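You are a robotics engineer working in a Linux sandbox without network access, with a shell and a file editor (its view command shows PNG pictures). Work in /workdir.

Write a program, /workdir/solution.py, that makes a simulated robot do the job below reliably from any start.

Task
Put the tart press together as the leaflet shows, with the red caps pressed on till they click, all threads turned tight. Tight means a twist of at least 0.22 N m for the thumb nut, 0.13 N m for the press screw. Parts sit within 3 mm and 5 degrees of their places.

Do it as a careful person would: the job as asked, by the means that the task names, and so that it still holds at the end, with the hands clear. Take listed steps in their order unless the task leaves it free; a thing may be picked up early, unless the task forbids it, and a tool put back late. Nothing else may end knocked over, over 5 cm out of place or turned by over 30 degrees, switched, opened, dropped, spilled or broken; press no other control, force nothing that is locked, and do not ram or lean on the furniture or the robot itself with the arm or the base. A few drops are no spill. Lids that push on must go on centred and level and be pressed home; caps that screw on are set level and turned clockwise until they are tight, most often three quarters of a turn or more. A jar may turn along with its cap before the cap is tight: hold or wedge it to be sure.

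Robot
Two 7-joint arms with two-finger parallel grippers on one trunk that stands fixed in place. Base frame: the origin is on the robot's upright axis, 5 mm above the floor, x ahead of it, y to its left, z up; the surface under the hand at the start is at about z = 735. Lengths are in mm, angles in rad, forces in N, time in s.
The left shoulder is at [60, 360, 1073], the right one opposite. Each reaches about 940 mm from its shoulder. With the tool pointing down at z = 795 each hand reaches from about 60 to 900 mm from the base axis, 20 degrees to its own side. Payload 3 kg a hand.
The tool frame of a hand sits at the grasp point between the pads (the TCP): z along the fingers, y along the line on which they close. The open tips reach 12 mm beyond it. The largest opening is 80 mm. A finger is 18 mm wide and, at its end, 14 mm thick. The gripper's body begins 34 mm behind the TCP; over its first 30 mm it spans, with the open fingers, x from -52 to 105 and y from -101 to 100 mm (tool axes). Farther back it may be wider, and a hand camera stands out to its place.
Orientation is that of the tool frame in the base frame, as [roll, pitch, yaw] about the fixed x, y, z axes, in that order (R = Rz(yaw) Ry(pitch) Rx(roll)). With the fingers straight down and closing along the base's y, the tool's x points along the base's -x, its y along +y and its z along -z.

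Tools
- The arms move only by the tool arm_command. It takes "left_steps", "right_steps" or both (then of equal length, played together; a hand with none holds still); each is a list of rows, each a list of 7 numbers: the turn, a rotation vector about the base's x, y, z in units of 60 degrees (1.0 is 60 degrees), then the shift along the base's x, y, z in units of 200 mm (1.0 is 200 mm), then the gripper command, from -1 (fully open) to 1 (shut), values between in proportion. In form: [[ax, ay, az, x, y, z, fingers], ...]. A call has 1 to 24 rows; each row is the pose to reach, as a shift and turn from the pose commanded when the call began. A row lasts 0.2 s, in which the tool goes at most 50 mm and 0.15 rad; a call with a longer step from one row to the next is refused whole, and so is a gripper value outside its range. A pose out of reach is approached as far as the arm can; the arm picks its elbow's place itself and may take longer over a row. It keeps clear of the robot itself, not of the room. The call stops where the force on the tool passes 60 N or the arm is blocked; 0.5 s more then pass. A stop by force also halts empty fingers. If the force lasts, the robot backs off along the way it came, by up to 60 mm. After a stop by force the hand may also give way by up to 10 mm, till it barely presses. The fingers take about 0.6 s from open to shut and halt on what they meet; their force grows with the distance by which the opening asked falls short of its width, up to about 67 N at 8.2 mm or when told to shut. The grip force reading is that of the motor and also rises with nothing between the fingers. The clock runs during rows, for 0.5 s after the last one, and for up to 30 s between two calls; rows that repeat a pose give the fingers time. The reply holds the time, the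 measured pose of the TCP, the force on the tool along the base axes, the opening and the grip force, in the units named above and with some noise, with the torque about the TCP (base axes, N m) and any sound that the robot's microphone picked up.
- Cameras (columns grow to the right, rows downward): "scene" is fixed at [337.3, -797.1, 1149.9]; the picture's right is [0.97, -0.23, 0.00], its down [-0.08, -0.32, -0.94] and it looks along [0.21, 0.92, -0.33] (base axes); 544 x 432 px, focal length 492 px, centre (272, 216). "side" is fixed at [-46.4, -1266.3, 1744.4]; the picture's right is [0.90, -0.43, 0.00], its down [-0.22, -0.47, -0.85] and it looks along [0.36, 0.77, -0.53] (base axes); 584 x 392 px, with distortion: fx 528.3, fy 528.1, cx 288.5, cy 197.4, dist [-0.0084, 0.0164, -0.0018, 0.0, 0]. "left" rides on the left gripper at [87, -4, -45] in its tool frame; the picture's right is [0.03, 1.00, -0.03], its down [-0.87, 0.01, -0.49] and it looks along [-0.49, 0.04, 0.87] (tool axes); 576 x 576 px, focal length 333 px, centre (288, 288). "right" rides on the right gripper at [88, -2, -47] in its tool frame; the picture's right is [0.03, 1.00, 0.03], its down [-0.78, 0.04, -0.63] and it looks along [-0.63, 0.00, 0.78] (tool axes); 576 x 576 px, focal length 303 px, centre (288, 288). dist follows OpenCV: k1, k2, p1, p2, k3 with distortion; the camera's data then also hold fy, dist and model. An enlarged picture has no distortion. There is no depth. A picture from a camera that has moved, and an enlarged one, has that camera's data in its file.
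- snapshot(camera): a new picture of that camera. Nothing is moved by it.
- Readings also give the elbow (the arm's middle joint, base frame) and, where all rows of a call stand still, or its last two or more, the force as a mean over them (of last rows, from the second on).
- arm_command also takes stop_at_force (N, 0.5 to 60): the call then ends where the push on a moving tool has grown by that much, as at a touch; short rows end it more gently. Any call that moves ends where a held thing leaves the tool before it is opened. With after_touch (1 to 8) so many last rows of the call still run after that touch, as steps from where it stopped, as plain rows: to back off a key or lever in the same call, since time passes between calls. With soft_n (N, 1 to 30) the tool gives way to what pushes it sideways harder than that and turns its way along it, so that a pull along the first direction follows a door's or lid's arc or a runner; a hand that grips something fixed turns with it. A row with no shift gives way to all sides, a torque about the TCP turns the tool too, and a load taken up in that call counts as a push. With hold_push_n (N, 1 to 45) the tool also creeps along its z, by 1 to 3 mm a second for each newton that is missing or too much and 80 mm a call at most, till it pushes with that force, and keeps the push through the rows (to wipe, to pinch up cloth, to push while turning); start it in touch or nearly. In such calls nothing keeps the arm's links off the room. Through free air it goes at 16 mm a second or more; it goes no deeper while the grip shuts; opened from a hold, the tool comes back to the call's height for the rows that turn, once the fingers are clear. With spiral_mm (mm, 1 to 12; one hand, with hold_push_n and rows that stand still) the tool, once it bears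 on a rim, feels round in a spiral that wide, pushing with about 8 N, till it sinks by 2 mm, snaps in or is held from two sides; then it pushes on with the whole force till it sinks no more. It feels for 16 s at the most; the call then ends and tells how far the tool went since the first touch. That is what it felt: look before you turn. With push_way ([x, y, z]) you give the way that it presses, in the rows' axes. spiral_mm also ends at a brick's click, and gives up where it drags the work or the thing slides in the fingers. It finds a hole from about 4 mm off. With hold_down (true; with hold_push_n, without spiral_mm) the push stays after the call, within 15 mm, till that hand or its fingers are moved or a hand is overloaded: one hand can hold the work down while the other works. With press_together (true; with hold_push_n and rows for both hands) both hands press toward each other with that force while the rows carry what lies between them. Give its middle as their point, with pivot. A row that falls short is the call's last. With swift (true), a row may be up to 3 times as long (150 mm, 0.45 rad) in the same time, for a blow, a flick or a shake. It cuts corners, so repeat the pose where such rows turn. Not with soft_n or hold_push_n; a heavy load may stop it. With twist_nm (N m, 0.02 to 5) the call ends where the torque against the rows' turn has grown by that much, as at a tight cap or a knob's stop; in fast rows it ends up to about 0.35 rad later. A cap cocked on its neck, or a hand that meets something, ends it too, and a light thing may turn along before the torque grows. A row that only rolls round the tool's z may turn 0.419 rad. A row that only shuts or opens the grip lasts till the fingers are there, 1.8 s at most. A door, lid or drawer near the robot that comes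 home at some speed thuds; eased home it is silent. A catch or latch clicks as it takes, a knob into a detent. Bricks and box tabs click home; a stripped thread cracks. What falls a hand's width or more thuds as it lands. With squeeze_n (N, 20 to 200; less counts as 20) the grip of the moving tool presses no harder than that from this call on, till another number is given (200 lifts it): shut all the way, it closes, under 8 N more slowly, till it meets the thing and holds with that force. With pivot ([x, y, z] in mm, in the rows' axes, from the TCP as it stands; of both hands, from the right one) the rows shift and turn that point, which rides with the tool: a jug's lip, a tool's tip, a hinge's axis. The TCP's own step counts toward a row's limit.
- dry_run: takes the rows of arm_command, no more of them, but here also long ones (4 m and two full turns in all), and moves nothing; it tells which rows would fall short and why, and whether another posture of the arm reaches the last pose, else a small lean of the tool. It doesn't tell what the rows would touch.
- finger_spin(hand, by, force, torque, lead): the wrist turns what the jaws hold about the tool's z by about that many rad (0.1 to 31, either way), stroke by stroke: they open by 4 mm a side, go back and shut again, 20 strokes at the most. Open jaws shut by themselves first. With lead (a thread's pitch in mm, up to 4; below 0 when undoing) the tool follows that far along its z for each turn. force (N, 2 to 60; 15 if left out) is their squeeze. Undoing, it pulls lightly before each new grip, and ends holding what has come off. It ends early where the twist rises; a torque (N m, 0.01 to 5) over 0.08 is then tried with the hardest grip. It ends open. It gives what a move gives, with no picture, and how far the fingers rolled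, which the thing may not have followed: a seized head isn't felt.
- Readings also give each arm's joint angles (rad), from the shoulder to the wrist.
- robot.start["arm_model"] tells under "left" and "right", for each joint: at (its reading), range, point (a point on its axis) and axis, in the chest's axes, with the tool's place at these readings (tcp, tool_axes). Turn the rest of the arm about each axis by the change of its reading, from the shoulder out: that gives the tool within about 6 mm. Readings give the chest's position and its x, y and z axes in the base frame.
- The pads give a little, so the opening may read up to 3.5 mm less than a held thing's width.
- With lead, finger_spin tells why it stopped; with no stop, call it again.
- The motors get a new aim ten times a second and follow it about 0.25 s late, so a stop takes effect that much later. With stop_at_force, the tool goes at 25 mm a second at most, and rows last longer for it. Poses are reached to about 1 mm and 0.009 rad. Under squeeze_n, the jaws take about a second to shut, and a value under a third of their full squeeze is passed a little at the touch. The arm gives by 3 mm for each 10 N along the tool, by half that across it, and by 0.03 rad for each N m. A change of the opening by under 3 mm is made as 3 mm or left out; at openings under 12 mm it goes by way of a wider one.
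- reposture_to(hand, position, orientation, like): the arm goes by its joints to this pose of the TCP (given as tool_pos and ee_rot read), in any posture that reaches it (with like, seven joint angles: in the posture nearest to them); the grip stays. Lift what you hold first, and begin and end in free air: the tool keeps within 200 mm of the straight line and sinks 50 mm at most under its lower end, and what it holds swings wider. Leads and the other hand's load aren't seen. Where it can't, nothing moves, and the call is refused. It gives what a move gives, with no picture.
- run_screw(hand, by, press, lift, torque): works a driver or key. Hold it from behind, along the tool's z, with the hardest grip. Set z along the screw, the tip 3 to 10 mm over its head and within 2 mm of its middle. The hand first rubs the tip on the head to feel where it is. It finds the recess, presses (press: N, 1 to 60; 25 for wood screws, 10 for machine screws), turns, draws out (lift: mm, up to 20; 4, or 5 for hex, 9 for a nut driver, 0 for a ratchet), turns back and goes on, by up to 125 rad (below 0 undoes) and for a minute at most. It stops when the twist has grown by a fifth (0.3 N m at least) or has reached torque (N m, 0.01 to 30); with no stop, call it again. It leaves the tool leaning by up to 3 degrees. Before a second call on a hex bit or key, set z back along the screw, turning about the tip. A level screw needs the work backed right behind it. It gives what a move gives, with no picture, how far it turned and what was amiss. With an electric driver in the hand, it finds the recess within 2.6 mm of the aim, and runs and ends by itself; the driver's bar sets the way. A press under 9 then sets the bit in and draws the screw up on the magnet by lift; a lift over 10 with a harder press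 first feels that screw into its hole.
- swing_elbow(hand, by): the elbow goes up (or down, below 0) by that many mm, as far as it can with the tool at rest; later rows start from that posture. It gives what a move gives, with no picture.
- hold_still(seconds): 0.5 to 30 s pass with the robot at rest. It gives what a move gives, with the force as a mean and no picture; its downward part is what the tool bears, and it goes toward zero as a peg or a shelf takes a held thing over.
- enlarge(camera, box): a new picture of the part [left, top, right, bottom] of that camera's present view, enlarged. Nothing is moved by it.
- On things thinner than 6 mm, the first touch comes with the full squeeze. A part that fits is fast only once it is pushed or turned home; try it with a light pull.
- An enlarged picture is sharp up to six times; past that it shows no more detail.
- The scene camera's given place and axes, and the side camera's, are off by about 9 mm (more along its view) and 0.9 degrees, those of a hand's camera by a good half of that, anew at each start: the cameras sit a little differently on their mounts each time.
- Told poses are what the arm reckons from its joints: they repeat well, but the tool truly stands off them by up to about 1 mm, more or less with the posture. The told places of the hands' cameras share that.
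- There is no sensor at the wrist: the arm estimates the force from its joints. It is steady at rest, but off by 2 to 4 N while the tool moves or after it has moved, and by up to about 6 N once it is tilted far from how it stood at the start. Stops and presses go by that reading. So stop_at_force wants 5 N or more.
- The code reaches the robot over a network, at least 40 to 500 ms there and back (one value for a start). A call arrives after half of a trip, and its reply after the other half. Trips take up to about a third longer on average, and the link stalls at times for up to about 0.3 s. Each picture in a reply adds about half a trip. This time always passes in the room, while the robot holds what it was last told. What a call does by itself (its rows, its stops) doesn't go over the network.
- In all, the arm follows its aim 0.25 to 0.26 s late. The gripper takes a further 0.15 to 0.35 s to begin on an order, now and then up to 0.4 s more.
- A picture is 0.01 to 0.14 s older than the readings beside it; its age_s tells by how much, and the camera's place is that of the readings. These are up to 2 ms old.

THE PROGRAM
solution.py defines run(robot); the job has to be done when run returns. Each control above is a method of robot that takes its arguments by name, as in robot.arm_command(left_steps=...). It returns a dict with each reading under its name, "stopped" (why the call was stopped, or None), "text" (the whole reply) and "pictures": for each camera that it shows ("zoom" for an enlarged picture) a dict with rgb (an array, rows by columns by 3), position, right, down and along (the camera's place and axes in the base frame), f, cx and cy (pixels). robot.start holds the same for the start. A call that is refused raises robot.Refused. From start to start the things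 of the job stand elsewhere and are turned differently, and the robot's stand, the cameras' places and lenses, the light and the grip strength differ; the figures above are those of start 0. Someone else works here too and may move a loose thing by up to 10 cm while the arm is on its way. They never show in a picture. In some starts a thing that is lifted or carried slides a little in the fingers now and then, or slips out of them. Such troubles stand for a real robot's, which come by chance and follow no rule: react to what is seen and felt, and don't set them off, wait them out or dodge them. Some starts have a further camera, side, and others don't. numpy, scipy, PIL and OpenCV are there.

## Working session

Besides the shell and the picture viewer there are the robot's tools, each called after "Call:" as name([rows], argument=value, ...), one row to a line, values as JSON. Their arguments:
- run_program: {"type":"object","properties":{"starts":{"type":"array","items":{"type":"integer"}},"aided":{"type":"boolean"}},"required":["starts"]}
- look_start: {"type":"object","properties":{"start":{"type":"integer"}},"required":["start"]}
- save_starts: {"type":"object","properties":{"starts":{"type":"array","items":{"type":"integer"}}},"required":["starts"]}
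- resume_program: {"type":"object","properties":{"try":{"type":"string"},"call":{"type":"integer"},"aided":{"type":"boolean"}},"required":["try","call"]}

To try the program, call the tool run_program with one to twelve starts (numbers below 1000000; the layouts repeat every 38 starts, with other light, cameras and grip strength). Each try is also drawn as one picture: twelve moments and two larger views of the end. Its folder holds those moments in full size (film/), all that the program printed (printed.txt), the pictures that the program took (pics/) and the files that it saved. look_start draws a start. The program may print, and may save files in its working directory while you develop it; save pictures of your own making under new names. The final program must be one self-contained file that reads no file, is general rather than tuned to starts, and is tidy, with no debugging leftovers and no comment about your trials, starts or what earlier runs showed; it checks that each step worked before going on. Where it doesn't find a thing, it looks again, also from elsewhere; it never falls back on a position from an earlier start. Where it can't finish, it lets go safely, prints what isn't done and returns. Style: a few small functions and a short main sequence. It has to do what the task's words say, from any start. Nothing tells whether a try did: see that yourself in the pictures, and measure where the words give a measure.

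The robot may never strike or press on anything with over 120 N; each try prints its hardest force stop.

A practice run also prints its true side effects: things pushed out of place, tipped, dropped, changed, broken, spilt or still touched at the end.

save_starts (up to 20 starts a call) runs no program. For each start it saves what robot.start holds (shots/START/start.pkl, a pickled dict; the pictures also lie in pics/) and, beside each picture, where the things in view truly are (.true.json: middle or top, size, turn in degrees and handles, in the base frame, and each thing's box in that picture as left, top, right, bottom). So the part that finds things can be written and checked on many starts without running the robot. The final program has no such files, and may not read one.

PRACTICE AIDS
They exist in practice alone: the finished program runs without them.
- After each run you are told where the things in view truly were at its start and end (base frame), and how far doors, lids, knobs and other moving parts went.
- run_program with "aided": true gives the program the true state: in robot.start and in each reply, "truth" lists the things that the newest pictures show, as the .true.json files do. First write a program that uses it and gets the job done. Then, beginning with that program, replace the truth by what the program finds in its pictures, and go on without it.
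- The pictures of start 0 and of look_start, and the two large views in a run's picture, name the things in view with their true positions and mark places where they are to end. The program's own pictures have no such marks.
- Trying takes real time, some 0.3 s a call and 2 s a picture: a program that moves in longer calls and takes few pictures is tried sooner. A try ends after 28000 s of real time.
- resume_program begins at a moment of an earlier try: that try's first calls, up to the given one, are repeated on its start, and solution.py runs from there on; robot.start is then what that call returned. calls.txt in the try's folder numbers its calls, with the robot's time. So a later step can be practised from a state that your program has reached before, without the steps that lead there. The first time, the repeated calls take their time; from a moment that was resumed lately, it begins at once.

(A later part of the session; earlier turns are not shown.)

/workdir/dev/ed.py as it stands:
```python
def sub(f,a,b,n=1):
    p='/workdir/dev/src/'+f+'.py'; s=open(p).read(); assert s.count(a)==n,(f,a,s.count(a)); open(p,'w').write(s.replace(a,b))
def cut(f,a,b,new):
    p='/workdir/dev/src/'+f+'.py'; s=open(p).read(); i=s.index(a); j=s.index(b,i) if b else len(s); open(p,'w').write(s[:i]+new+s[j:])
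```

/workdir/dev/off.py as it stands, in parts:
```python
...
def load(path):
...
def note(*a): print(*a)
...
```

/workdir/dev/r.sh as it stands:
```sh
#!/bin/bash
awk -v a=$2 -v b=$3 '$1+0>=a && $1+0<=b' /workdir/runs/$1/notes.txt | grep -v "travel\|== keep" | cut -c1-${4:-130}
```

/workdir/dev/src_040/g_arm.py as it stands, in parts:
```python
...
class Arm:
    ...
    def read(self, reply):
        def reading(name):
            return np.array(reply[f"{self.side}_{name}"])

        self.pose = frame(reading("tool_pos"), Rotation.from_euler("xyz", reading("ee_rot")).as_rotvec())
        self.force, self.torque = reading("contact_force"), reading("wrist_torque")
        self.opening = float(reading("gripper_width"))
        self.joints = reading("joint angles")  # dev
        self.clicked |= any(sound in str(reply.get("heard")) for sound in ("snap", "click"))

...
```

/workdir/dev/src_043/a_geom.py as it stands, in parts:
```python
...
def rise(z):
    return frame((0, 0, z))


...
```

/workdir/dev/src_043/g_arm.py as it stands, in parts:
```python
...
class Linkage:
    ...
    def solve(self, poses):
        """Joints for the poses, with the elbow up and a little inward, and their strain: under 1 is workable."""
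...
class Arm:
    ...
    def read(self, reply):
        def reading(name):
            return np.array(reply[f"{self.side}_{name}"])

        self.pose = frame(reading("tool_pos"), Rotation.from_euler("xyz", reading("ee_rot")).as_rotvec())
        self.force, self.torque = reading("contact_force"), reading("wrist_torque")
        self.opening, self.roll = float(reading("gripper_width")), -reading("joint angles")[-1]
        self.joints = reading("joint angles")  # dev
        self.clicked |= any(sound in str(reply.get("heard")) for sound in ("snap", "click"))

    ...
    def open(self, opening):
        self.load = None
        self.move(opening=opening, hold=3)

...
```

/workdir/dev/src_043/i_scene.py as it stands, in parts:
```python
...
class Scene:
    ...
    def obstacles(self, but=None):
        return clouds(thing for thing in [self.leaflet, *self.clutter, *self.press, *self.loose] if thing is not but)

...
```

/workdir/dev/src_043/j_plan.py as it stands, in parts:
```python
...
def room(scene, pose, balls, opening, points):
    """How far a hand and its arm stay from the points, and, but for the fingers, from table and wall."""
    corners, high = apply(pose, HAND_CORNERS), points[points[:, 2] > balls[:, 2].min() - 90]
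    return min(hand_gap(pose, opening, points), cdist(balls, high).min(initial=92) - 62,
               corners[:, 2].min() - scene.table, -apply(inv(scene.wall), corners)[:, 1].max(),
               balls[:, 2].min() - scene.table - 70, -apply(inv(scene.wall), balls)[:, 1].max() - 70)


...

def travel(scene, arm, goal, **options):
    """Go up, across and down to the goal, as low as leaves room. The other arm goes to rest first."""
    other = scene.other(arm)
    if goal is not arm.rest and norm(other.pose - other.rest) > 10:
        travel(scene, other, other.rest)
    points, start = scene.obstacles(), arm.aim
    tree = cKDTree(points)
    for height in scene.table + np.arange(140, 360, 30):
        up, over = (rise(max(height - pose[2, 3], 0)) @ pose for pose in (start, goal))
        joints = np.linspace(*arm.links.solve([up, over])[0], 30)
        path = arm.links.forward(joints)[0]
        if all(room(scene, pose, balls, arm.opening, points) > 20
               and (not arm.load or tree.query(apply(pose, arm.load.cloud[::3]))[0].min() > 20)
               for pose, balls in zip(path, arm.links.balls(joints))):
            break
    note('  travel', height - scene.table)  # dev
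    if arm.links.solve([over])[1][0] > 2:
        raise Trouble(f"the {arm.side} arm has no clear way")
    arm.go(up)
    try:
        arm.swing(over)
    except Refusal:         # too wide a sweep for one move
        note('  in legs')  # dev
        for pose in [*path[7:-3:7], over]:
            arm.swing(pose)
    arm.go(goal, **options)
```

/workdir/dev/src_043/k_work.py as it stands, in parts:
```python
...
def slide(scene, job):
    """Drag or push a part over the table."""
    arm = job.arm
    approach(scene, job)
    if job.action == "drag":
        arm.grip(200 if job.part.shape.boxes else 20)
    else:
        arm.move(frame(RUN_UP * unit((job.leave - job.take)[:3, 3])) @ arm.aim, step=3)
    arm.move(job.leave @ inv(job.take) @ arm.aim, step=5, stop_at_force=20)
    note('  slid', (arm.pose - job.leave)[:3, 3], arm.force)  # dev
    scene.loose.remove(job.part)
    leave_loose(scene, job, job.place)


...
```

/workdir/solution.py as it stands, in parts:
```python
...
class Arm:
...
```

```bash
cd /workdir; dev/r.sh 043_start3 965 1005 210 | grep -v "finger_spin\|spin stop"; grep -c "joint 7 at its end" runs/043*/notes.txt runs/041*/notes.txt | tr '\n' ' '; python3 -c "
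import pickle
s=pickle.load(open('shots/3/start.pkl','rb'))
for k in ('left','right'): m=s['arm_model'][k]; print(m['range'][6],m['axis'][6],m['tool_axes'][2])"
```

```text
966    * arm_command {'right hand out of reach, approached as far as the arm can': 'row 10 (row 10: joint 7 at its end (1 is at the shoulder); short by 0.0 mm and 0.105 rad)'}
966    move right [-0.12 -1.18 -0.28] [-1.21 1.32 -1654.38] [-0.40 1.90 1.60]
967    * arm_command {'right hand out of reach, approached as far as the arm can': 'row 1 (row 1: joint 7 at its end (1 is at the shoulder); short by 1.0 mm and 0.122 rad)'}
967    move right [-0.86 0.14 0.32] [-0.64 2.01 -2524.28] [0.90 2.50 1.20]
968   spin 3.64 12.01 False [0.27 0.15 1.72] [-0.11 0.00 0.05]
973   twist 0 0.31 [-0.04 0.08 0.07] [1.70 1.10 2.20] None
976   spin 1.37 8.57 True [0.37 -0.05 0.62] [-0.09 -0.12 0.00]
978    * arm_command {'right hand out of reach, approached as far as the arm can': 'row 15 (row 15: joint 7 at its end (1 is at the shoulder); short by 1.0 mm and 0.105 rad)'}
978    move right [-0.67 -1.23 0.28] [2.45 1.05 -987.54] [0.60 1.70 0.70]
980    * arm_command {'right hand out of reach, approached as far as the arm can': 'row 4 (row 4: joint 7 at its end (1 is at the shoulder); short by 2.0 mm and 0.052 rad)'}
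980    move right [0.24 1.28 -0.10] [-2.17 0.35 -317.00] [8.80 1.70 0.50]
980   twist 0 -4.10 [-0.30 -0.36 -0.11] [8.80 1.70 0.50] None
982    * arm_command {'right hand out of reach, approached as far as the arm can': 'row 1 (row 1: joint 7 at its end (1 is at the shoulder); short by 3.0 mm and 0.122 rad)'}
982    move right [-0.37 -0.32 0.18] [4.81 2.36 -2524.27] [-1.10 0.50 -0.20]
983   spin 0 0.30 True [0.37 0.45 -0.28] [-0.08 0.00 0.14]
988    * arm_command {'stopped in row 7 (right hand)': 'the torque grew by the amount asked; the commanded pose is now the measured one'}
988    move right [-0.28 0.14 0.18] [0.59 -0.07 -244.07] [0.00 -0.10 1.50]
988   twist 1 0.08 [0.43 -0.14 0.16] [0.00 -0.10 1.50] stopped in row 7 (right hand): the torque grew by 
991   spin 0 3.00 False [0.37 -0.85 -0.08] [0.08 0.15 0.15]
993    * arm_command {'right hand out of reach, approached as far as the arm can': 'row 8 (row 8: joint 7 at its end (1 is at the shoulder); short by 0.0 mm and 0.14 rad)'}
993    move right [-0.34 -0.44 -0.02] [0.40 -0.57 -1931.77] [-1.00 1.90 2.50]
995    * arm_command {'right hand out of reach, approached as far as the arm can': 'row 4 (row 4: joint 7 at its end (1 is at the shoulder); short by 1.0 mm and 0.052 rad)'}
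995    move right [-0.14 0.33 0.10] [-1.84 2.33 -322.00] [4.20 2.90 2.80]
995   twist 1 -4.10 [-0.06 0.02 0.23] [4.20 2.90 2.80] None
997    * arm_command {'right hand out of reach, approached as far as the arm can': 'row 1 (row 1: joint 7 at its end (1 is at the shoulder); short by 1.0 mm and 0.14 rad)'}
997    move right [-0.18 -0.25 0.08] [1.90 2.81 -2533.27] [0.10 1.50 2.60]
998   spin 0 6.46 True [0.37 -0.15 1.32] [-0.10 0.01 0.12]
1001    * arm_command {'right hand out of reach, approached as far as the arm can': 'row 1 (row 1: joint 7 at its end (1 is at the shoulder); short by 0.0 mm and 0.07 rad)'}
1001    move right [-0.44 0.11 0.38] [-1.16 -1.40 1757.11] [0.40 0.10 0.60]
1003    * arm_command {'stopped in row 4 (right hand)': 'the torque grew by the amount asked; the commanded pose is now the measured one'}
1003    move right [0.43 -0.47 0.10] [-0.31 -2.00 -308.00] [-2.80 2.10 1.50]
1003   twist 2 -4.51 [0.03 -0.67 0.00] [-2.80 2.10 1.50] stopped in row 4 (right hand): the torque grew by 
runs/043_start1/notes.txt:7 runs/043_start24/notes.txt:13 runs/043_start26/notes.txt:10 runs/043_start3/notes.txt:31 runs/043_start5/notes.txt:18 runs/041_start0/notes.txt:0 runs/041_start22/notes.txt:43 runs/041_start24/notes.txt:3 runs/041_start25/notes.txt:6 runs/041_start27/notes.txt:0 [-3.64774, 2.07694] [-0.0005, 0.0003, 1.0] [0.0005, -0.0003, -1.0]
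[-3.64774, 2.07694] [-0.0001, -0.0002, -1.0] [-0.0001, -0.0002, -1.0]
```

```bash
cd /workdir; python3 - <<'E'
exec(open('dev/ed.py').read())
sub('g_arm','''        self.opening, self.roll = float(reading("gripper_width")), -reading("joint angles")[-1]
''','''        self.opening = float(reading("gripper_width"))
        self.roll = reading("joint angles")[-1] * self.links.axis[-1] @ self.links.tool[:3, 2]
''')
cut('j_plan','def travel','        joints = np.linspace(*arm','''def travel(scene, arm, goal, **options):
    """Go up, across and down to the goal; a load is carried as low as leaves room. The other arm goes to rest first."""
    def ends(height):
        return [rise(max(scene.table + height - pose[2, 3], 0)) @ pose for pose in (arm.aim, goal)]

    other, points = scene.other(arm), scene.obstacles()
    if goal is not arm.rest and norm(other.pose - other.rest) > 10:
        travel(scene, other, other.rest)
    tree, lowest = cKDTree(points), 140 if arm.load or arm.links.solve(ends(230))[1].max() > 1 else 230
    for height in range(lowest, 360, 30):
        up, over = ends(height)
''')
sub('j_plan',"note('  travel', height - scene.table)","note('  travel', height)")
sub('k_work','step=5, stop_at_force=20)','step=5, stop_at_force=30)')
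E
sed -n '/^def travel/,$p' dev/src/j_plan.py; grep -h "   \* " runs/043*/notes.txt runs/041*/notes.txt runs/040*/notes.txt | grep -v "joint 7 at its end\|finger_spin\|torque grew\|'snap'" | sed 's/^[0-9]* *\* //' | sed 's/[0-9.]\+/N/g' | cut -c1-170 | sort | uniq -c | sort -rn | head -20
```

```text
def travel(scene, arm, goal, **options):
    """Go up, across and down to the goal; a load is carried as low as leaves room. The other arm goes to rest first."""
    def ends(height):
        return [rise(max(scene.table + height - pose[2, 3], 0)) @ pose for pose in (arm.aim, goal)]

    other, points = scene.other(arm), scene.obstacles()
    if goal is not arm.rest and norm(other.pose - other.rest) > 10:
        travel(scene, other, other.rest)
    tree, lowest = cKDTree(points), 140 if arm.load or arm.links.solve(ends(230))[1].max() > 1 else 230
    for height in range(lowest, 360, 30):
        up, over = ends(height)
        joints = np.linspace(*arm.links.solve([up, over])[0], 30)
        path = arm.links.forward(joints)[0]
        if all(room(scene, pose, balls, arm.opening, points) > 20
               and (not arm.load or tree.query(apply(pose, arm.load.cloud[::3]))[0].min() > 20)
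               for pose, balls in zip(path, arm.links.balls(joints))):
            break
    note('  travel', height)  # dev
    if arm.links.solve([over])[1][0] > 2:
        raise Trouble(f"the {arm.side} arm has no clear way")
    arm.go(up)
    try:
        arm.swing(over)
    except Refusal:         # too wide a sweep for one move
        note('  in legs')  # dev
        for pose in [*path[7:-3:7], over]:
            arm.swing(pose)
    arm.go(goal, **options)


      4 arm_command {'right hand out of reach, approached as far as the arm can': 'row N (row N: joint N, N at its end (N is at the shoulder); short by N mm and N rad)'}
      3 arm_command {'stopped in row N (right hand)': 'the held thing left the tool; the commanded pose is now the measured one'}
      2 reposture_to {'heard': 'thud', 'stopped (left hand)': 'the held thing left the tool; the commanded pose is now the measured one'}
      2 arm_command {'stopped in row N (right hand)': 'the force on the tool passed its limit at N N (the readings are from after the stop); the commanded pose is now the measure
      2 arm_command {'stopped in row N (left hand)': 'the held thing left the tool; the commanded pose is now the measured one'}
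      2 arm_command {'heard': 'thud', 'stopped in row N (left hand)': 'the held thing left the tool; the commanded pose is now the measured one'}
      1 reposture_to {'stopped (right hand)': 'the force on the tool passed its limit at N N (the readings are from after the stop); the commanded pose is now the measured one'}
      1 reposture_to {'stopped (left hand)': 'the force on the tool passed its limit at N N (the readings are from after the stop); the commanded pose is now the measured one'}
      1 reposture_to {'heard': 'thud', 'stopped (right hand)': 'the held thing left the tool; the commanded pose is now the measured one'}
      1 arm_command {'heard': 'thud', 'stopped in row N (right hand)': 'the held thing left the tool; the commanded pose is now the measured one'}
```

```bash
cd /workdir; cat dev/build.sh; sed -n 1,180p dev/src/a_geom.py; cat dev/src/h_calib.py
```

```text
#!/bin/bash
# dev build (hooks) by default; "final" strips the dev lines
cd /workdir
if [ "$1" = final ]; then cat dev/src/[a-y]*.py | grep -v '# dev$' > solution.py; else cat dev/src/*.py > solution.py; fi
python3 -c "import ast;ast.parse(open('/workdir/solution.py').read())" && wc -l solution.py
"""Put the tart press together.

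The hand cameras are calibrated on the finger pads and the press base, and every part is found by
fitting its edge model. Each part is looked at again before it is gripped, measured in the
fingers, set in by touch and checked in its seat. Lengths are in mm, poses are 4 x 4 matrices.
"""
from collections import Counter
from contextlib import suppress
from copy import copy
from dataclasses import dataclass
from itertools import product
from types import SimpleNamespace

import cv2
import numpy as np
from numpy.linalg import inv, norm
from scipy import ndimage
from scipy.spatial import ConvexHull, cKDTree
from scipy.spatial.distance import cdist
from scipy.spatial.transform import Rotation


class Trouble(Exception):
    """A step did not work."""


class Slip(Trouble):
    """A part has left the fingers."""


class Refusal(Trouble):
    """The robot would not make a move."""


# ---------------------------------------------------------------- geometry

def frame(at=(0, 0, 0), turn=(0, 0, 0)):
    pose = np.eye(4)
    pose[:3, 3] = at
    pose[:3, :3] = cv2.Rodrigues(np.array(turn, float))[0]
    return pose


def rise(z):
    return frame((0, 0, z))


def yawed(angle):
    return frame(turn=(0, 0, angle))


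def pitched(angle):
    return frame(turn=(0, angle, 0))


def apply(pose, points):
    return points @ pose[:3, :3].T + pose[:3, 3]


def turn_of(pose):
    return Rotation.from_matrix(pose[:3, :3]).as_rotvec()


def unit(vectors):
    return vectors / np.maximum(norm(vectors, axis=-1, keepdims=True), 1e-9)


def spread(low, high, step):
    return np.linspace(low, high, int(np.ceil(norm(np.subtract(high, low)) / step)) + 1)


def grid(*axes):
    return np.stack(np.meshgrid(*axes, indexing="ij"), -1)


def level_shifts(reach, step):
    return grid(spread(-reach, reach, step), spread(-reach, reach, step), [0]).reshape(-1, 3)


def circle(x, radius, z, count):
    """Points on a level circle, and their tangents."""
    angle = np.arange(count) * 2 * np.pi / count
    cos, sin = np.cos(angle), np.sin(angle)
    return np.c_[x + radius * cos, radius * sin, z + 0 * cos], np.c_[-sin, cos, 0 * cos]


def line(start, end, step=2):
    """Points on a straight edge, and their tangents."""
    points = spread(start, end, step)[1:-1]
    return points, np.tile(unit(np.subtract(end, start)), (len(points), 1))


class Shape:
    """Turned bodies and boxes, less turned holes. A turned form is (x, [(radius, z), ...])."""
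    rolls = (0,)        # turns about its upright axis that are worth a try in a fit

    def __init__(self, turned=(), holes=(), boxes=(), scale=1.0):
        self.turned = [(x * scale, np.array(form) * scale) for x, form in turned]
        self.holes = [(x * scale, np.array(form) * scale) for x, form in holes]
        self.boxes = [np.array(box) * scale for box in boxes]
        self.creases = [circle(x, radius, z, int(20 + 2 * radius))
                        for x, form in self.turned + self.holes for radius, z in form]
        for box in self.boxes:
            corners = grid(*box.T).reshape(-1, 3)
            self.creases += [line(a, b, norm(b - a) ** 0.5 / 5) for a, b in product(corners, repeat=2)
                             if (a != b).sum() == 1 and (a <= b).all()]
        skin = [circle(x, radius, z, int(6 + 2 * radius))[0] for x, form in self.turned
                for a, b in zip(form, [*form[1:], (0, form[-1, 1])]) for radius, z in spread(a, b, 5)]
        skin += [grid(*(spread(a, b, 6) for a, b in box.T)).reshape(-1, 3) for box in self.boxes]
        self.cloud = np.vstack(skin)
        self.height = self.cloud[:, 2].max()
        self.radius = self.cloud[:, 1].max()

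    def scaled(self, scale):
        return type(self)(self.turned, self.holes, self.boxes, scale)

    def contains(self, points):
        def depth(x, form):
            radius = np.interp(points[..., 2], form[:, 1], form[:, 0], -1, -1)
            return radius - np.hypot(points[..., 0] - x, points[..., 1])

        inside = np.zeros(points.shape[:-1], bool)
        for body in self.turned:
            inside |= depth(*body) > 0.1
        for low, high in self.boxes:
            inside |= ((points > low) & (points < high)).all(-1)
        for hole in self.holes:
            inside &= depth(*hole) < -0.1
        return inside

    def hides(self, points, eye):
        """Which of the points this shape hides from the eye."""
        steps = np.geomspace(0.4, 150, 40)[:, None]
        return self.contains(points[:, None] + unit(eye - points)[:, None] * steps).any(1)

    def lines(self, eye):
        """Points and tangents of the creases and outlines."""
        found = list(self.creases)
        for x, form in self.turned:
            away, bearing = np.hypot(eye[0] - x, eye[1]), np.arctan2(eye[1], eye[0] - x)
            for (r0, z0), (r1, z1) in zip(form, form[1:]):
                graze = r0 + (eye[2] - z0) * (r1 - r0) / max(z1 - z0, 1e-6)
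                if z1 - z0 > 4 and abs(graze) < away:
                    for angle in bearing + np.arccos(graze / away) * np.array([-1, 1]):
                        cos, sin = np.cos(angle), np.sin(angle)
                        found.append(line((x + r0 * cos, r0 * sin, z0), (x + r1 * cos, r1 * sin, z1)))
        return [np.vstack(column) for column in zip(*found)]


class Bar(Shape):
    rolls = (0, -0.03, 0.03)

    def upset(self):
        """The shapes that the bar has on its edge and, if a boss makes that different, on its back."""
        x, y, z = self.boxes[0][1]
        bosses = [(at, form[::-1] * (1, -1) + (0, z)) for at, form in self.turned]
        back = Bar(bosses, [(at, np.minimum(form[:2 + bool(at)], (np.inf, z))) for at, form in self.holes], self.boxes)
        return [back] * len(bosses) + [Bar(boxes=[((-x, -z / 2, 0), (x, z / 2, 2 * y))])]


class Screw(Shape):
    """A turned shape with a knob of six lobes."""
    rolls = np.arange(4) * np.pi / 12

    @staticmethod
    def lobed(points, power=1):
        wide = np.hypot(points[..., 0], points[..., 1]) > 12
        swell = (1 - 0.155 * wide * np.sin(3 * np.arctan2(points[..., 1], points[..., 0])) ** 2) ** power
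        return points * np.stack([swell, swell, swell ** 0], -1)

    def contains(self, points):
        return super().contains(self.lobed(points, -1))

    def lines(self, eye):
        points, tangents = super().lines(eye)
        return self.lobed(points), unit(self.lobed(points + 0.01 * tangents) - self.lobed(points))


def pair(x, form):
    return [(-x, form), (x, form)]
PADS = Shape(boxes=[((-8.5, y, -5.4), (8.5, y + 9.2, 11.2)) for y in (40, -49.2)])
SURVEY = [(560, 300, 0), (760, 300, 0), (740, 50, 0), (600, 50, -1.57), (560, 50, 0), (360, 50, 0), (360, 320, 0)]


def look_from(arm, poses):
    for pose in poses:
        with suppress(Trouble):
            arm.swing(pose)
        arm.open(80)
        yield arm.look()


def survey(arm, shift=0):
    return list(look_from(arm, [downward((x - abs(shift) / 2, y * arm.sign + shift, 1080), yaw * arm.sign) for x, y, yaw in SURVEY]))


def find_base(views):
    edges = EdgeMap(views, 740, (380, -350), (850, 450))
    return max((match for scale in (0.94, 0.99) for foot in range(0, 37, 6) for match in
                edges.matches(SHAPES["base"].scaled(scale), 7 * scale, foot, 1, np.arange(0, np.pi, 0.06), 3)),
               key=lambda match: match[1])[0]


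def calibrate(arm, views):
    """Set the arm's camera mount from its open pads and the base. Returns the base's x, y, z, yaw and scale."""
    def base(numbers):
        arm.mount = frame(numbers[:3], numbers[3:6])
        pose = frame(numbers[6:9], (0, 0, numbers[9])) @ np.diag([*[numbers[10]] * 3, 1])
        return [(view, SHAPES["base"], pose) for view in views]

    def base_and_pads(numbers):
        return base(numbers) + [(bare, PADS, bare.hand)] * 3

    bare, camera = copy(views[0]), views[0].told[:3, :3]
    bare.image = np.mean([view.image for view in views], 0)
    shifts = grid(spread(-13, 13, 1), spread(-13, 13, 1), spread(-24, 24, 1.5)).reshape(-1, 3)
    pads = refine(best_shift(Thing("pads", PADS, bare.hand), [bare], shifts @ camera.T), [bare], (3, 3, 3, 0, 0, 0), (1.5, 1, 0.6))
    arm.mount = frame((bare.hand[:3, 3] - pads.at) @ camera)
    pose = find_base([view.mask_hand() for view in views])
    numbers = [*arm.mount[:3, 3], 0, 0, 0, *pose[:3, 3], turn_of(pose)[2], 0.965]
    doubt = [0.005] * 3 + [10] * 3 + [0.1]
    numbers = fit(base, numbers, (10, 8, 6, 4, 3), [0] * 3 + doubt + [0.02])
    numbers = fit(base_and_pads, numbers, (2, 2, 1.5, 1, 0.7), [3] * 3 + doubt + [0.02])
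    note('cal', arm.side, numbers[:3], numbers[3:6] * 1000, numbers[6:9], numbers[9:] * 1000)  # dev
    over = [downward(numbers[6:9] + (0, 0, 190), -yaw * arm.sign) for yaw in (0, 1.57, 3.14)]
    views = [view.mask_hand() for view in look_from(arm, over)]
    numbers = fit(base_and_pads, numbers, (2, 1.5, 1, 0.7, 0.5), [3] * 3 + doubt + [0])
    note('cal', arm.side, numbers[:3], numbers[3:6] * 1000, numbers[6:9], numbers[9:] * 1000)  # dev
    base(numbers)
    return numbers[6:]
```

```bash
cd /workdir; dev/build.sh; python3 -c "
import solution,pickle,types
s=pickle.load(open('shots/3/start.pkl','rb'))
for k in ('left','right'): a=solution.Arm(types.SimpleNamespace(start=s),k); print(a.roll,a.joints[-1])"; rm -rf dev/src_044; cp -r dev/src dev/src_044
```

```text
1831 solution.py
-0.339000057629995 0.339
0.19700000492499933 0.197
```

Call:
run_program(starts=[2,6,10,14,27], aided=true)

```text
start 2: the program ran to its end; ended at 1831 s after 838 calls; force stops 0; side effects: none; picture: runs/044_start2/film.png
truly, at the start (base frame, mm): press die middle [847.0, -317.0, 751.0], turned -31.0 degrees; fluted tart tin middle [910.0, -250.0, 751.0], turned -113.0 degrees; press plunger middle [772.0, 248.0, 771.0], turned -74.0 degrees; stop sleeve middle [778.0, 489.0, 764.0], turned 162.0 degrees; guide bush middle [421.0, -121.0, 752.0], turned 105.0 degrees; press die middle [433.0, 149.0, 751.0], turned -145.0 degrees; fluted tart tin middle [528.0, 293.0, 751.0], turned -114.0 degrees; press plunger middle [545.0, -142.0, 771.0], turned -79.0 degrees; stop sleeve middle [683.0, -160.0, 764.0], turned 145.0 degrees; guide bush middle [583.0, -178.0, 752.0], turned 152.0 degrees; ram bar middle [767.0, -48.0, 748.0], turned -78.0 degrees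; thrust pad middle [447.0, 7.0, 751.0], turned 129.0 degrees; press bridge middle [672.0, 131.0, 750.0], turned -80.0 degrees; plunger cap middle [485.0, 113.0, 751.0], turned 116.0 degrees; thumb nut middle [580.0, 438.0, 750.0], turned 152.0 degrees; plunger cap middle [754.0, -355.0, 751.0], turned 33.0 degrees
truly, at the end (base frame, mm): press die middle [614.0, -9.0, 771.0], turned 36.0 degrees; fluted tart tin middle [614.0, -9.0, 776.0], turned 33.0 degrees; press plunger middle [604.0, 86.0, 800.0], turned 173.0 degrees; stop sleeve middle [620.0, -65.0, 784.0], turned 158.0 degrees; guide bush middle [599.0, 142.0, 817.0], turned 106.0 degrees; press die middle [604.0, 86.0, 771.0], turned 100.0 degrees; fluted tart tin middle [604.0, 86.0, 776.0], turned 132.0 degrees; press plunger middle [615.0, -9.0, 800.0], turned -3.0 degrees; stop sleeve middle [599.0, 141.0, 784.0], turned 143.0 degrees; guide bush middle [620.0, -65.0, 817.0], turned 133.0 degrees; ram bar middle [609.0, 39.0, 812.0], turned -84.0 degrees; thrust pad middle [609.0, 39.0, 819.0], turned 84.0 degrees; press bridge middle [609.0, 38.0, 868.0], turned -84.0 degrees; plunger cap middle [604.0, 86.0, 827.0], turned 68.0 degrees; thumb nut middle [599.0, 141.0, 880.0], turned -12.0 degrees; plunger cap middle [615.0, -9.0, 827.0], turned 98.0 degrees
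Looking again: the die is not between the fingers.
The tart press is put together.

start 6: the program ran to its end; ended at 2113 s after 898 calls; force stops 0; side effects: none; picture: runs/044_start6/film.png
truly, at the start (base frame, mm): press die middle [632.0, -181.0, 751.0], turned -65.0 degrees; fluted tart tin middle [730.0, -146.0, 750.0], turned -67.0 degrees; press plunger middle [572.0, 191.0, 769.0], turned 165.0 degrees; stop sleeve middle [696.0, -269.0, 763.0], turned -19.0 degrees; guide bush middle [694.0, 85.0, 751.0], turned 22.0 degrees; press die middle [563.0, 300.0, 751.0], turned -112.0 degrees; fluted tart tin middle [570.0, -359.0, 750.0], turned -38.0 degrees; press plunger middle [515.0, -101.0, 769.0], turned 131.0 degrees; stop sleeve middle [701.0, 177.0, 763.0], turned 36.0 degrees; guide bush middle [730.0, -425.0, 751.0], turned -12.0 degrees; ram bar middle [808.0, 47.0, 747.0], turned 91.0 degrees; thrust pad middle [500.0, 47.0, 750.0], turned 140.0 degrees; press bridge middle [452.0, -134.0, 749.0], turned 110.0 degrees; plunger cap middle [636.0, 362.0, 750.0], turned -7.0 degrees; thumb nut middle [717.0, 9.0, 749.0], turned 6.0 degrees; plunger cap middle [746.0, -209.0, 750.0], turned 93.0 degrees
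truly, at the end (base frame, mm): press die middle [619.0, 33.0, 769.0], turned -114.0 degrees; fluted tart tin middle [621.0, -57.0, 774.0], turned 16.0 degrees; press plunger middle [621.0, -57.0, 796.0], turned -68.0 degrees; stop sleeve middle [618.0, 87.0, 781.0], turned -16.0 degrees; guide bush middle [618.0, 87.0, 813.0], turned -158.0 degrees; press die middle [621.0, -57.0, 769.0], turned -30.0 degrees; fluted tart tin middle [620.0, 34.0, 774.0], turned -94.0 degrees; press plunger middle [620.0, 33.0, 796.0], turned 72.0 degrees; stop sleeve middle [623.0, -111.0, 781.0], turned 40.0 degrees; guide bush middle [623.0, -110.0, 813.0], turned -85.0 degrees; ram bar middle [620.0, -12.0, 808.0], turned -89.0 degrees; thrust pad middle [620.0, -12.0, 815.0], turned 86.0 degrees; press bridge middle [620.0, -12.0, 862.0], turned -88.0 degrees; plunger cap middle [620.0, 33.0, 823.0], turned -70.0 degrees; thumb nut middle [618.0, 87.0, 873.0], turned -52.0 degrees; plunger cap middle [621.0, -57.0, 823.0], turned 134.0 degrees
Looking again: the tin is not where it was.
The tart press is put together.

start 10: the program ran to its end; ended at 2843 s after 1231 calls; force stops 0; side effects: none; picture: runs/044_start10/film.png
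truly, at the start (base frame, mm): press die middle [701.0, 333.0, 749.0], turned -30.0 degrees; fluted tart tin middle [765.0, 373.0, 748.0], turned 48.0 degrees; press plunger middle [674.0, 229.0, 768.0], turned -171.0 degrees; stop sleeve middle [730.0, -253.0, 761.0], turned 26.0 degrees; guide bush middle [467.0, -137.0, 750.0], turned -174.0 degrees; press die middle [695.0, -191.0, 749.0], turned 165.0 degrees; fluted tart tin middle [522.0, 311.0, 748.0], turned -11.0 degrees; press plunger middle [466.0, 239.0, 768.0], turned -7.0 degrees; stop sleeve middle [430.0, 66.0, 761.0], turned -132.0 degrees; guide bush middle [652.0, 44.0, 750.0], turned -171.0 degrees; ram bar middle [702.0, 46.0, 745.0], turned -88.0 degrees; thrust pad middle [793.0, -142.0, 748.0], turned -176.0 degrees; press bridge middle [752.0, 59.0, 747.0], turned -88.0 degrees; plunger cap middle [761.0, -315.0, 748.0], turned -28.0 degrees; thumb nut middle [517.0, 30.0, 747.0], turned 13.0 degrees; plunger cap middle [662.0, -63.0, 748.0], turned 157.0 degrees
truly, at the end (base frame, mm): press die middle [587.0, 87.0, 768.0], turned -98.0 degrees; fluted tart tin middle [587.0, 87.0, 774.0], turned -8.0 degrees; press plunger middle [587.0, 87.0, 797.0], turned 132.0 degrees; stop sleeve middle [595.0, -66.0, 781.0], turned 20.0 degrees; guide bush middle [595.0, -65.0, 815.0], turned -175.0 degrees; press die middle [592.0, -9.0, 768.0], turned -52.0 degrees; fluted tart tin middle [592.0, -9.0, 774.0], turned -63.0 degrees; press plunger middle [592.0, -9.0, 797.0], turned -59.0 degrees; stop sleeve middle [583.0, 143.0, 781.0], turned -134.0 degrees; guide bush middle [584.0, 143.0, 815.0], turned -82.0 degrees; ram bar middle [589.0, 39.0, 810.0], turned 93.0 degrees; thrust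 pad middle [589.0, 39.0, 817.0], turned 137.0 degrees; press bridge middle [590.0, 39.0, 866.0], turned -87.0 degrees; plunger cap middle [592.0, -9.0, 825.0], turned 39.0 degrees; thumb nut middle [584.0, 143.0, 878.0], turned -107.0 degrees; plunger cap middle [587.0, 87.0, 825.0], turned 100.0 degrees
Looking again: the die slipped out of the fingers.
Looking again: the die is not where it was.
Looking again: the bush is not between the fingers.
Looking again: the bush slipped out of the fingers.
The tart press is put together.

start 14: the program ran to its end; ended at 3384 s after 1887 calls; force stops 3, the hardest at 72 N; side effects: none; picture: runs/044_start14/film.png
truly, at the start (base frame, mm): press die middle [583.0, -220.0, 757.0], turned 11.0 degrees; fluted tart tin middle [411.0, -171.0, 756.0], turned -20.0 degrees; press plunger middle [744.0, 211.0, 777.0], turned 173.0 degrees; stop sleeve middle [464.0, -378.0, 769.0], turned -137.0 degrees; guide bush middle [708.0, -196.0, 758.0], turned 139.0 degrees; press die middle [740.0, -271.0, 757.0], turned 155.0 degrees; fluted tart tin middle [463.0, 14.0, 756.0], turned 108.0 degrees; press plunger middle [835.0, 287.0, 777.0], turned -106.0 degrees; stop sleeve middle [469.0, -134.0, 769.0], turned -122.0 degrees; guide bush middle [644.0, 297.0, 758.0], turned 145.0 degrees; ram bar middle [778.0, -12.0, 753.0], turned -91.0 degrees; thrust pad middle [515.0, 84.0, 756.0], turned 119.0 degrees; press bridge middle [709.0, 8.0, 755.0], turned -83.0 degrees; plunger cap middle [381.0, -225.0, 756.0], turned -65.0 degrees; thumb nut middle [667.0, -254.0, 755.0], turned -90.0 degrees; plunger cap middle [496.0, 200.0, 756.0], turned -160.0 degrees
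truly, at the end (base frame, mm): press die middle [592.0, -31.0, 777.0], turned 85.0 degrees; fluted tart tin middle [602.0, 64.0, 782.0], turned -96.0 degrees; press plunger middle [593.0, -32.0, 805.0], turned -133.0 degrees; stop sleeve middle [586.0, -88.0, 789.0], turned -138.0 degrees; guide bush middle [608.0, 120.0, 823.0], turned 138.0 degrees; press die middle [602.0, 64.0, 777.0], turned 88.0 degrees; fluted tart tin middle [592.0, -32.0, 782.0], turned 162.0 degrees; press plunger middle [602.0, 64.0, 805.0], turned -172.0 degrees; stop sleeve middle [609.0, 121.0, 789.0], turned 32.0 degrees; guide bush middle [586.0, -88.0, 824.0], turned 140.0 degrees; ram bar middle [597.0, 16.0, 818.0], turned -96.0 degrees; thrust pad middle [597.0, 16.0, 825.0], turned 163.0 degrees; press bridge middle [597.0, 17.0, 875.0], turned -96.0 degrees; plunger cap middle [602.0, 64.0, 833.0], turned 174.0 degrees; thumb nut middle [586.0, -88.0, 887.0], turned 95.0 degrees; plunger cap middle [593.0, -32.0, 833.0], turned -101.0 degrees
Looking again: the sleeve slipped out of the fingers.
Looking again: the screw slipped out of the fingers.
Looking again: the screw slipped out of the fingers.
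Looking again: the screw is not where it was.
Looking again: the screw slipped out of the fingers.
Looking again: the screw slipped out of the fingers.
Looking again: the right hand did not get where it was sent.
Looking again: the screw slipped out of the fingers.
Looking again: the screw slipped out of the fingers.
Looking again: the screw slipped out of the fingers.
Looking again: the left hand did not get where it was sent.
Looking again: the screw slipped out of the fingers.
Looking again: the right hand did not get where it was sent.
Stopped: the screw slipped out of the fingers. Not done: screw.

start 27: the program ran to its end; ended at 3366 s after 1669 calls; force stops 0; side effects: none; picture: runs/044_start27/film.png
truly, at the start (base frame, mm): press die middle [755.0, 462.0, 742.0], turned 51.0 degrees; fluted tart tin middle [848.0, -236.0, 741.0], turned 21.0 degrees; press plunger middle [609.0, -92.0, 761.0], turned -165.0 degrees; stop sleeve middle [658.0, -334.0, 754.0], turned -172.0 degrees; guide bush middle [433.0, 126.0, 743.0], turned 177.0 degrees; press die middle [578.0, 301.0, 742.0], turned -79.0 degrees; fluted tart tin middle [366.0, 38.0, 741.0], turned 112.0 degrees; press plunger middle [750.0, 359.0, 761.0], turned -83.0 degrees; stop sleeve middle [467.0, 167.0, 754.0], turned -162.0 degrees; guide bush middle [785.0, -211.0, 743.0], turned 42.0 degrees; ram bar middle [708.0, 138.0, 739.0], turned -98.0 degrees; thrust pad middle [477.0, 258.0, 741.0], turned -45.0 degrees; press bridge middle [779.0, -6.0, 741.0], turned 100.0 degrees; plunger cap middle [432.0, -90.0, 741.0], turned 46.0 degrees; thumb nut middle [715.0, -140.0, 741.0], turned 166.0 degrees; plunger cap middle [650.0, 510.0, 741.0], turned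 116.0 degrees
truly, at the end (base frame, mm): press die middle [597.0, 129.0, 761.0], turned -29.0 degrees; fluted tart tin middle [596.0, 129.0, 766.0], turned -89.0 degrees; press plunger middle [597.0, 129.0, 788.0], turned 180.0 degrees; stop sleeve middle [591.0, 182.0, 773.0], turned -177.0 degrees; guide bush middle [592.0, 182.0, 805.0], turned 177.0 degrees; press die middle [605.0, 38.0, 761.0], turned 7.0 degrees; fluted tart tin middle [604.0, 38.0, 766.0], turned 177.0 degrees; press plunger middle [605.0, 39.0, 788.0], turned -18.0 degrees; stop sleeve middle [609.0, -14.0, 773.0], turned -168.0 degrees; guide bush middle [609.0, -15.0, 805.0], turned 42.0 degrees; ram bar middle [601.0, 83.0, 800.0], turned 95.0 degrees; thrust pad middle [600.0, 83.0, 806.0], turned -95.0 degrees; press bridge middle [601.0, 84.0, 853.0], turned 95.0 degrees; plunger cap middle [605.0, 39.0, 814.0], turned 116.0 degrees; thumb nut middle [592.0, 182.0, 864.0], turned 143.0 degrees; plunger cap middle [597.0, 129.0, 814.0], turned 66.0 degrees
Looking again: the robot refused a move: it found no way there; nothing moved.
Looking again: the robot refused a move: it found no way there; nothing moved.
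Looking again: the robot refused a move: it found no way there; nothing moved.
Looking again: the robot refused a move: it found no way there; nothing moved.
Looking again: the robot refused a move: it found no way there; nothing moved.
Looking again: the robot refused a move: it found no way there; nothing moved.
Looking again: the robot refused a move: it found no way there; nothing moved.
Looking again: the robot refused a move: it found no way there; nothing moved.
Looking again: the robot refused a move: it found no way there; nothing moved.
Looking again: the robot refused a move: it found no way there; nothing moved.
Looking again: the robot refused a move: it found no way there; nothing moved.
Looking again: the robot refused a move: it found no way there; nothing moved.
Stopped: the robot refused a move: it found no way there; nothing moved. Not done: screw.
```

```bash
cd /workdir; ls runs | tail -20; wc -l dev/src/*
```

```text
040_start18
040_start19
040_start20
040_start21
041_start0
041_start22
041_start24
041_start25
041_start27
042_start27
043_start1
043_start24
043_start26
043_start3
043_start5
044_start10
044_start14
044_start2
044_start27
044_start6
  196 dev/src/a_geom.py
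   85 dev/src/b_parts.py
  151 dev/src/c_vision.py
   55 dev/src/d_search.py
  181 dev/src/f_find.py
  179 dev/src/g_arm.py
   52 dev/src/h_calib.py
  126 dev/src/i_scene.py
  314 dev/src/j_plan.py
  422 dev/src/k_work.py
   70 dev/src/z_dev.py
 1831 total
```

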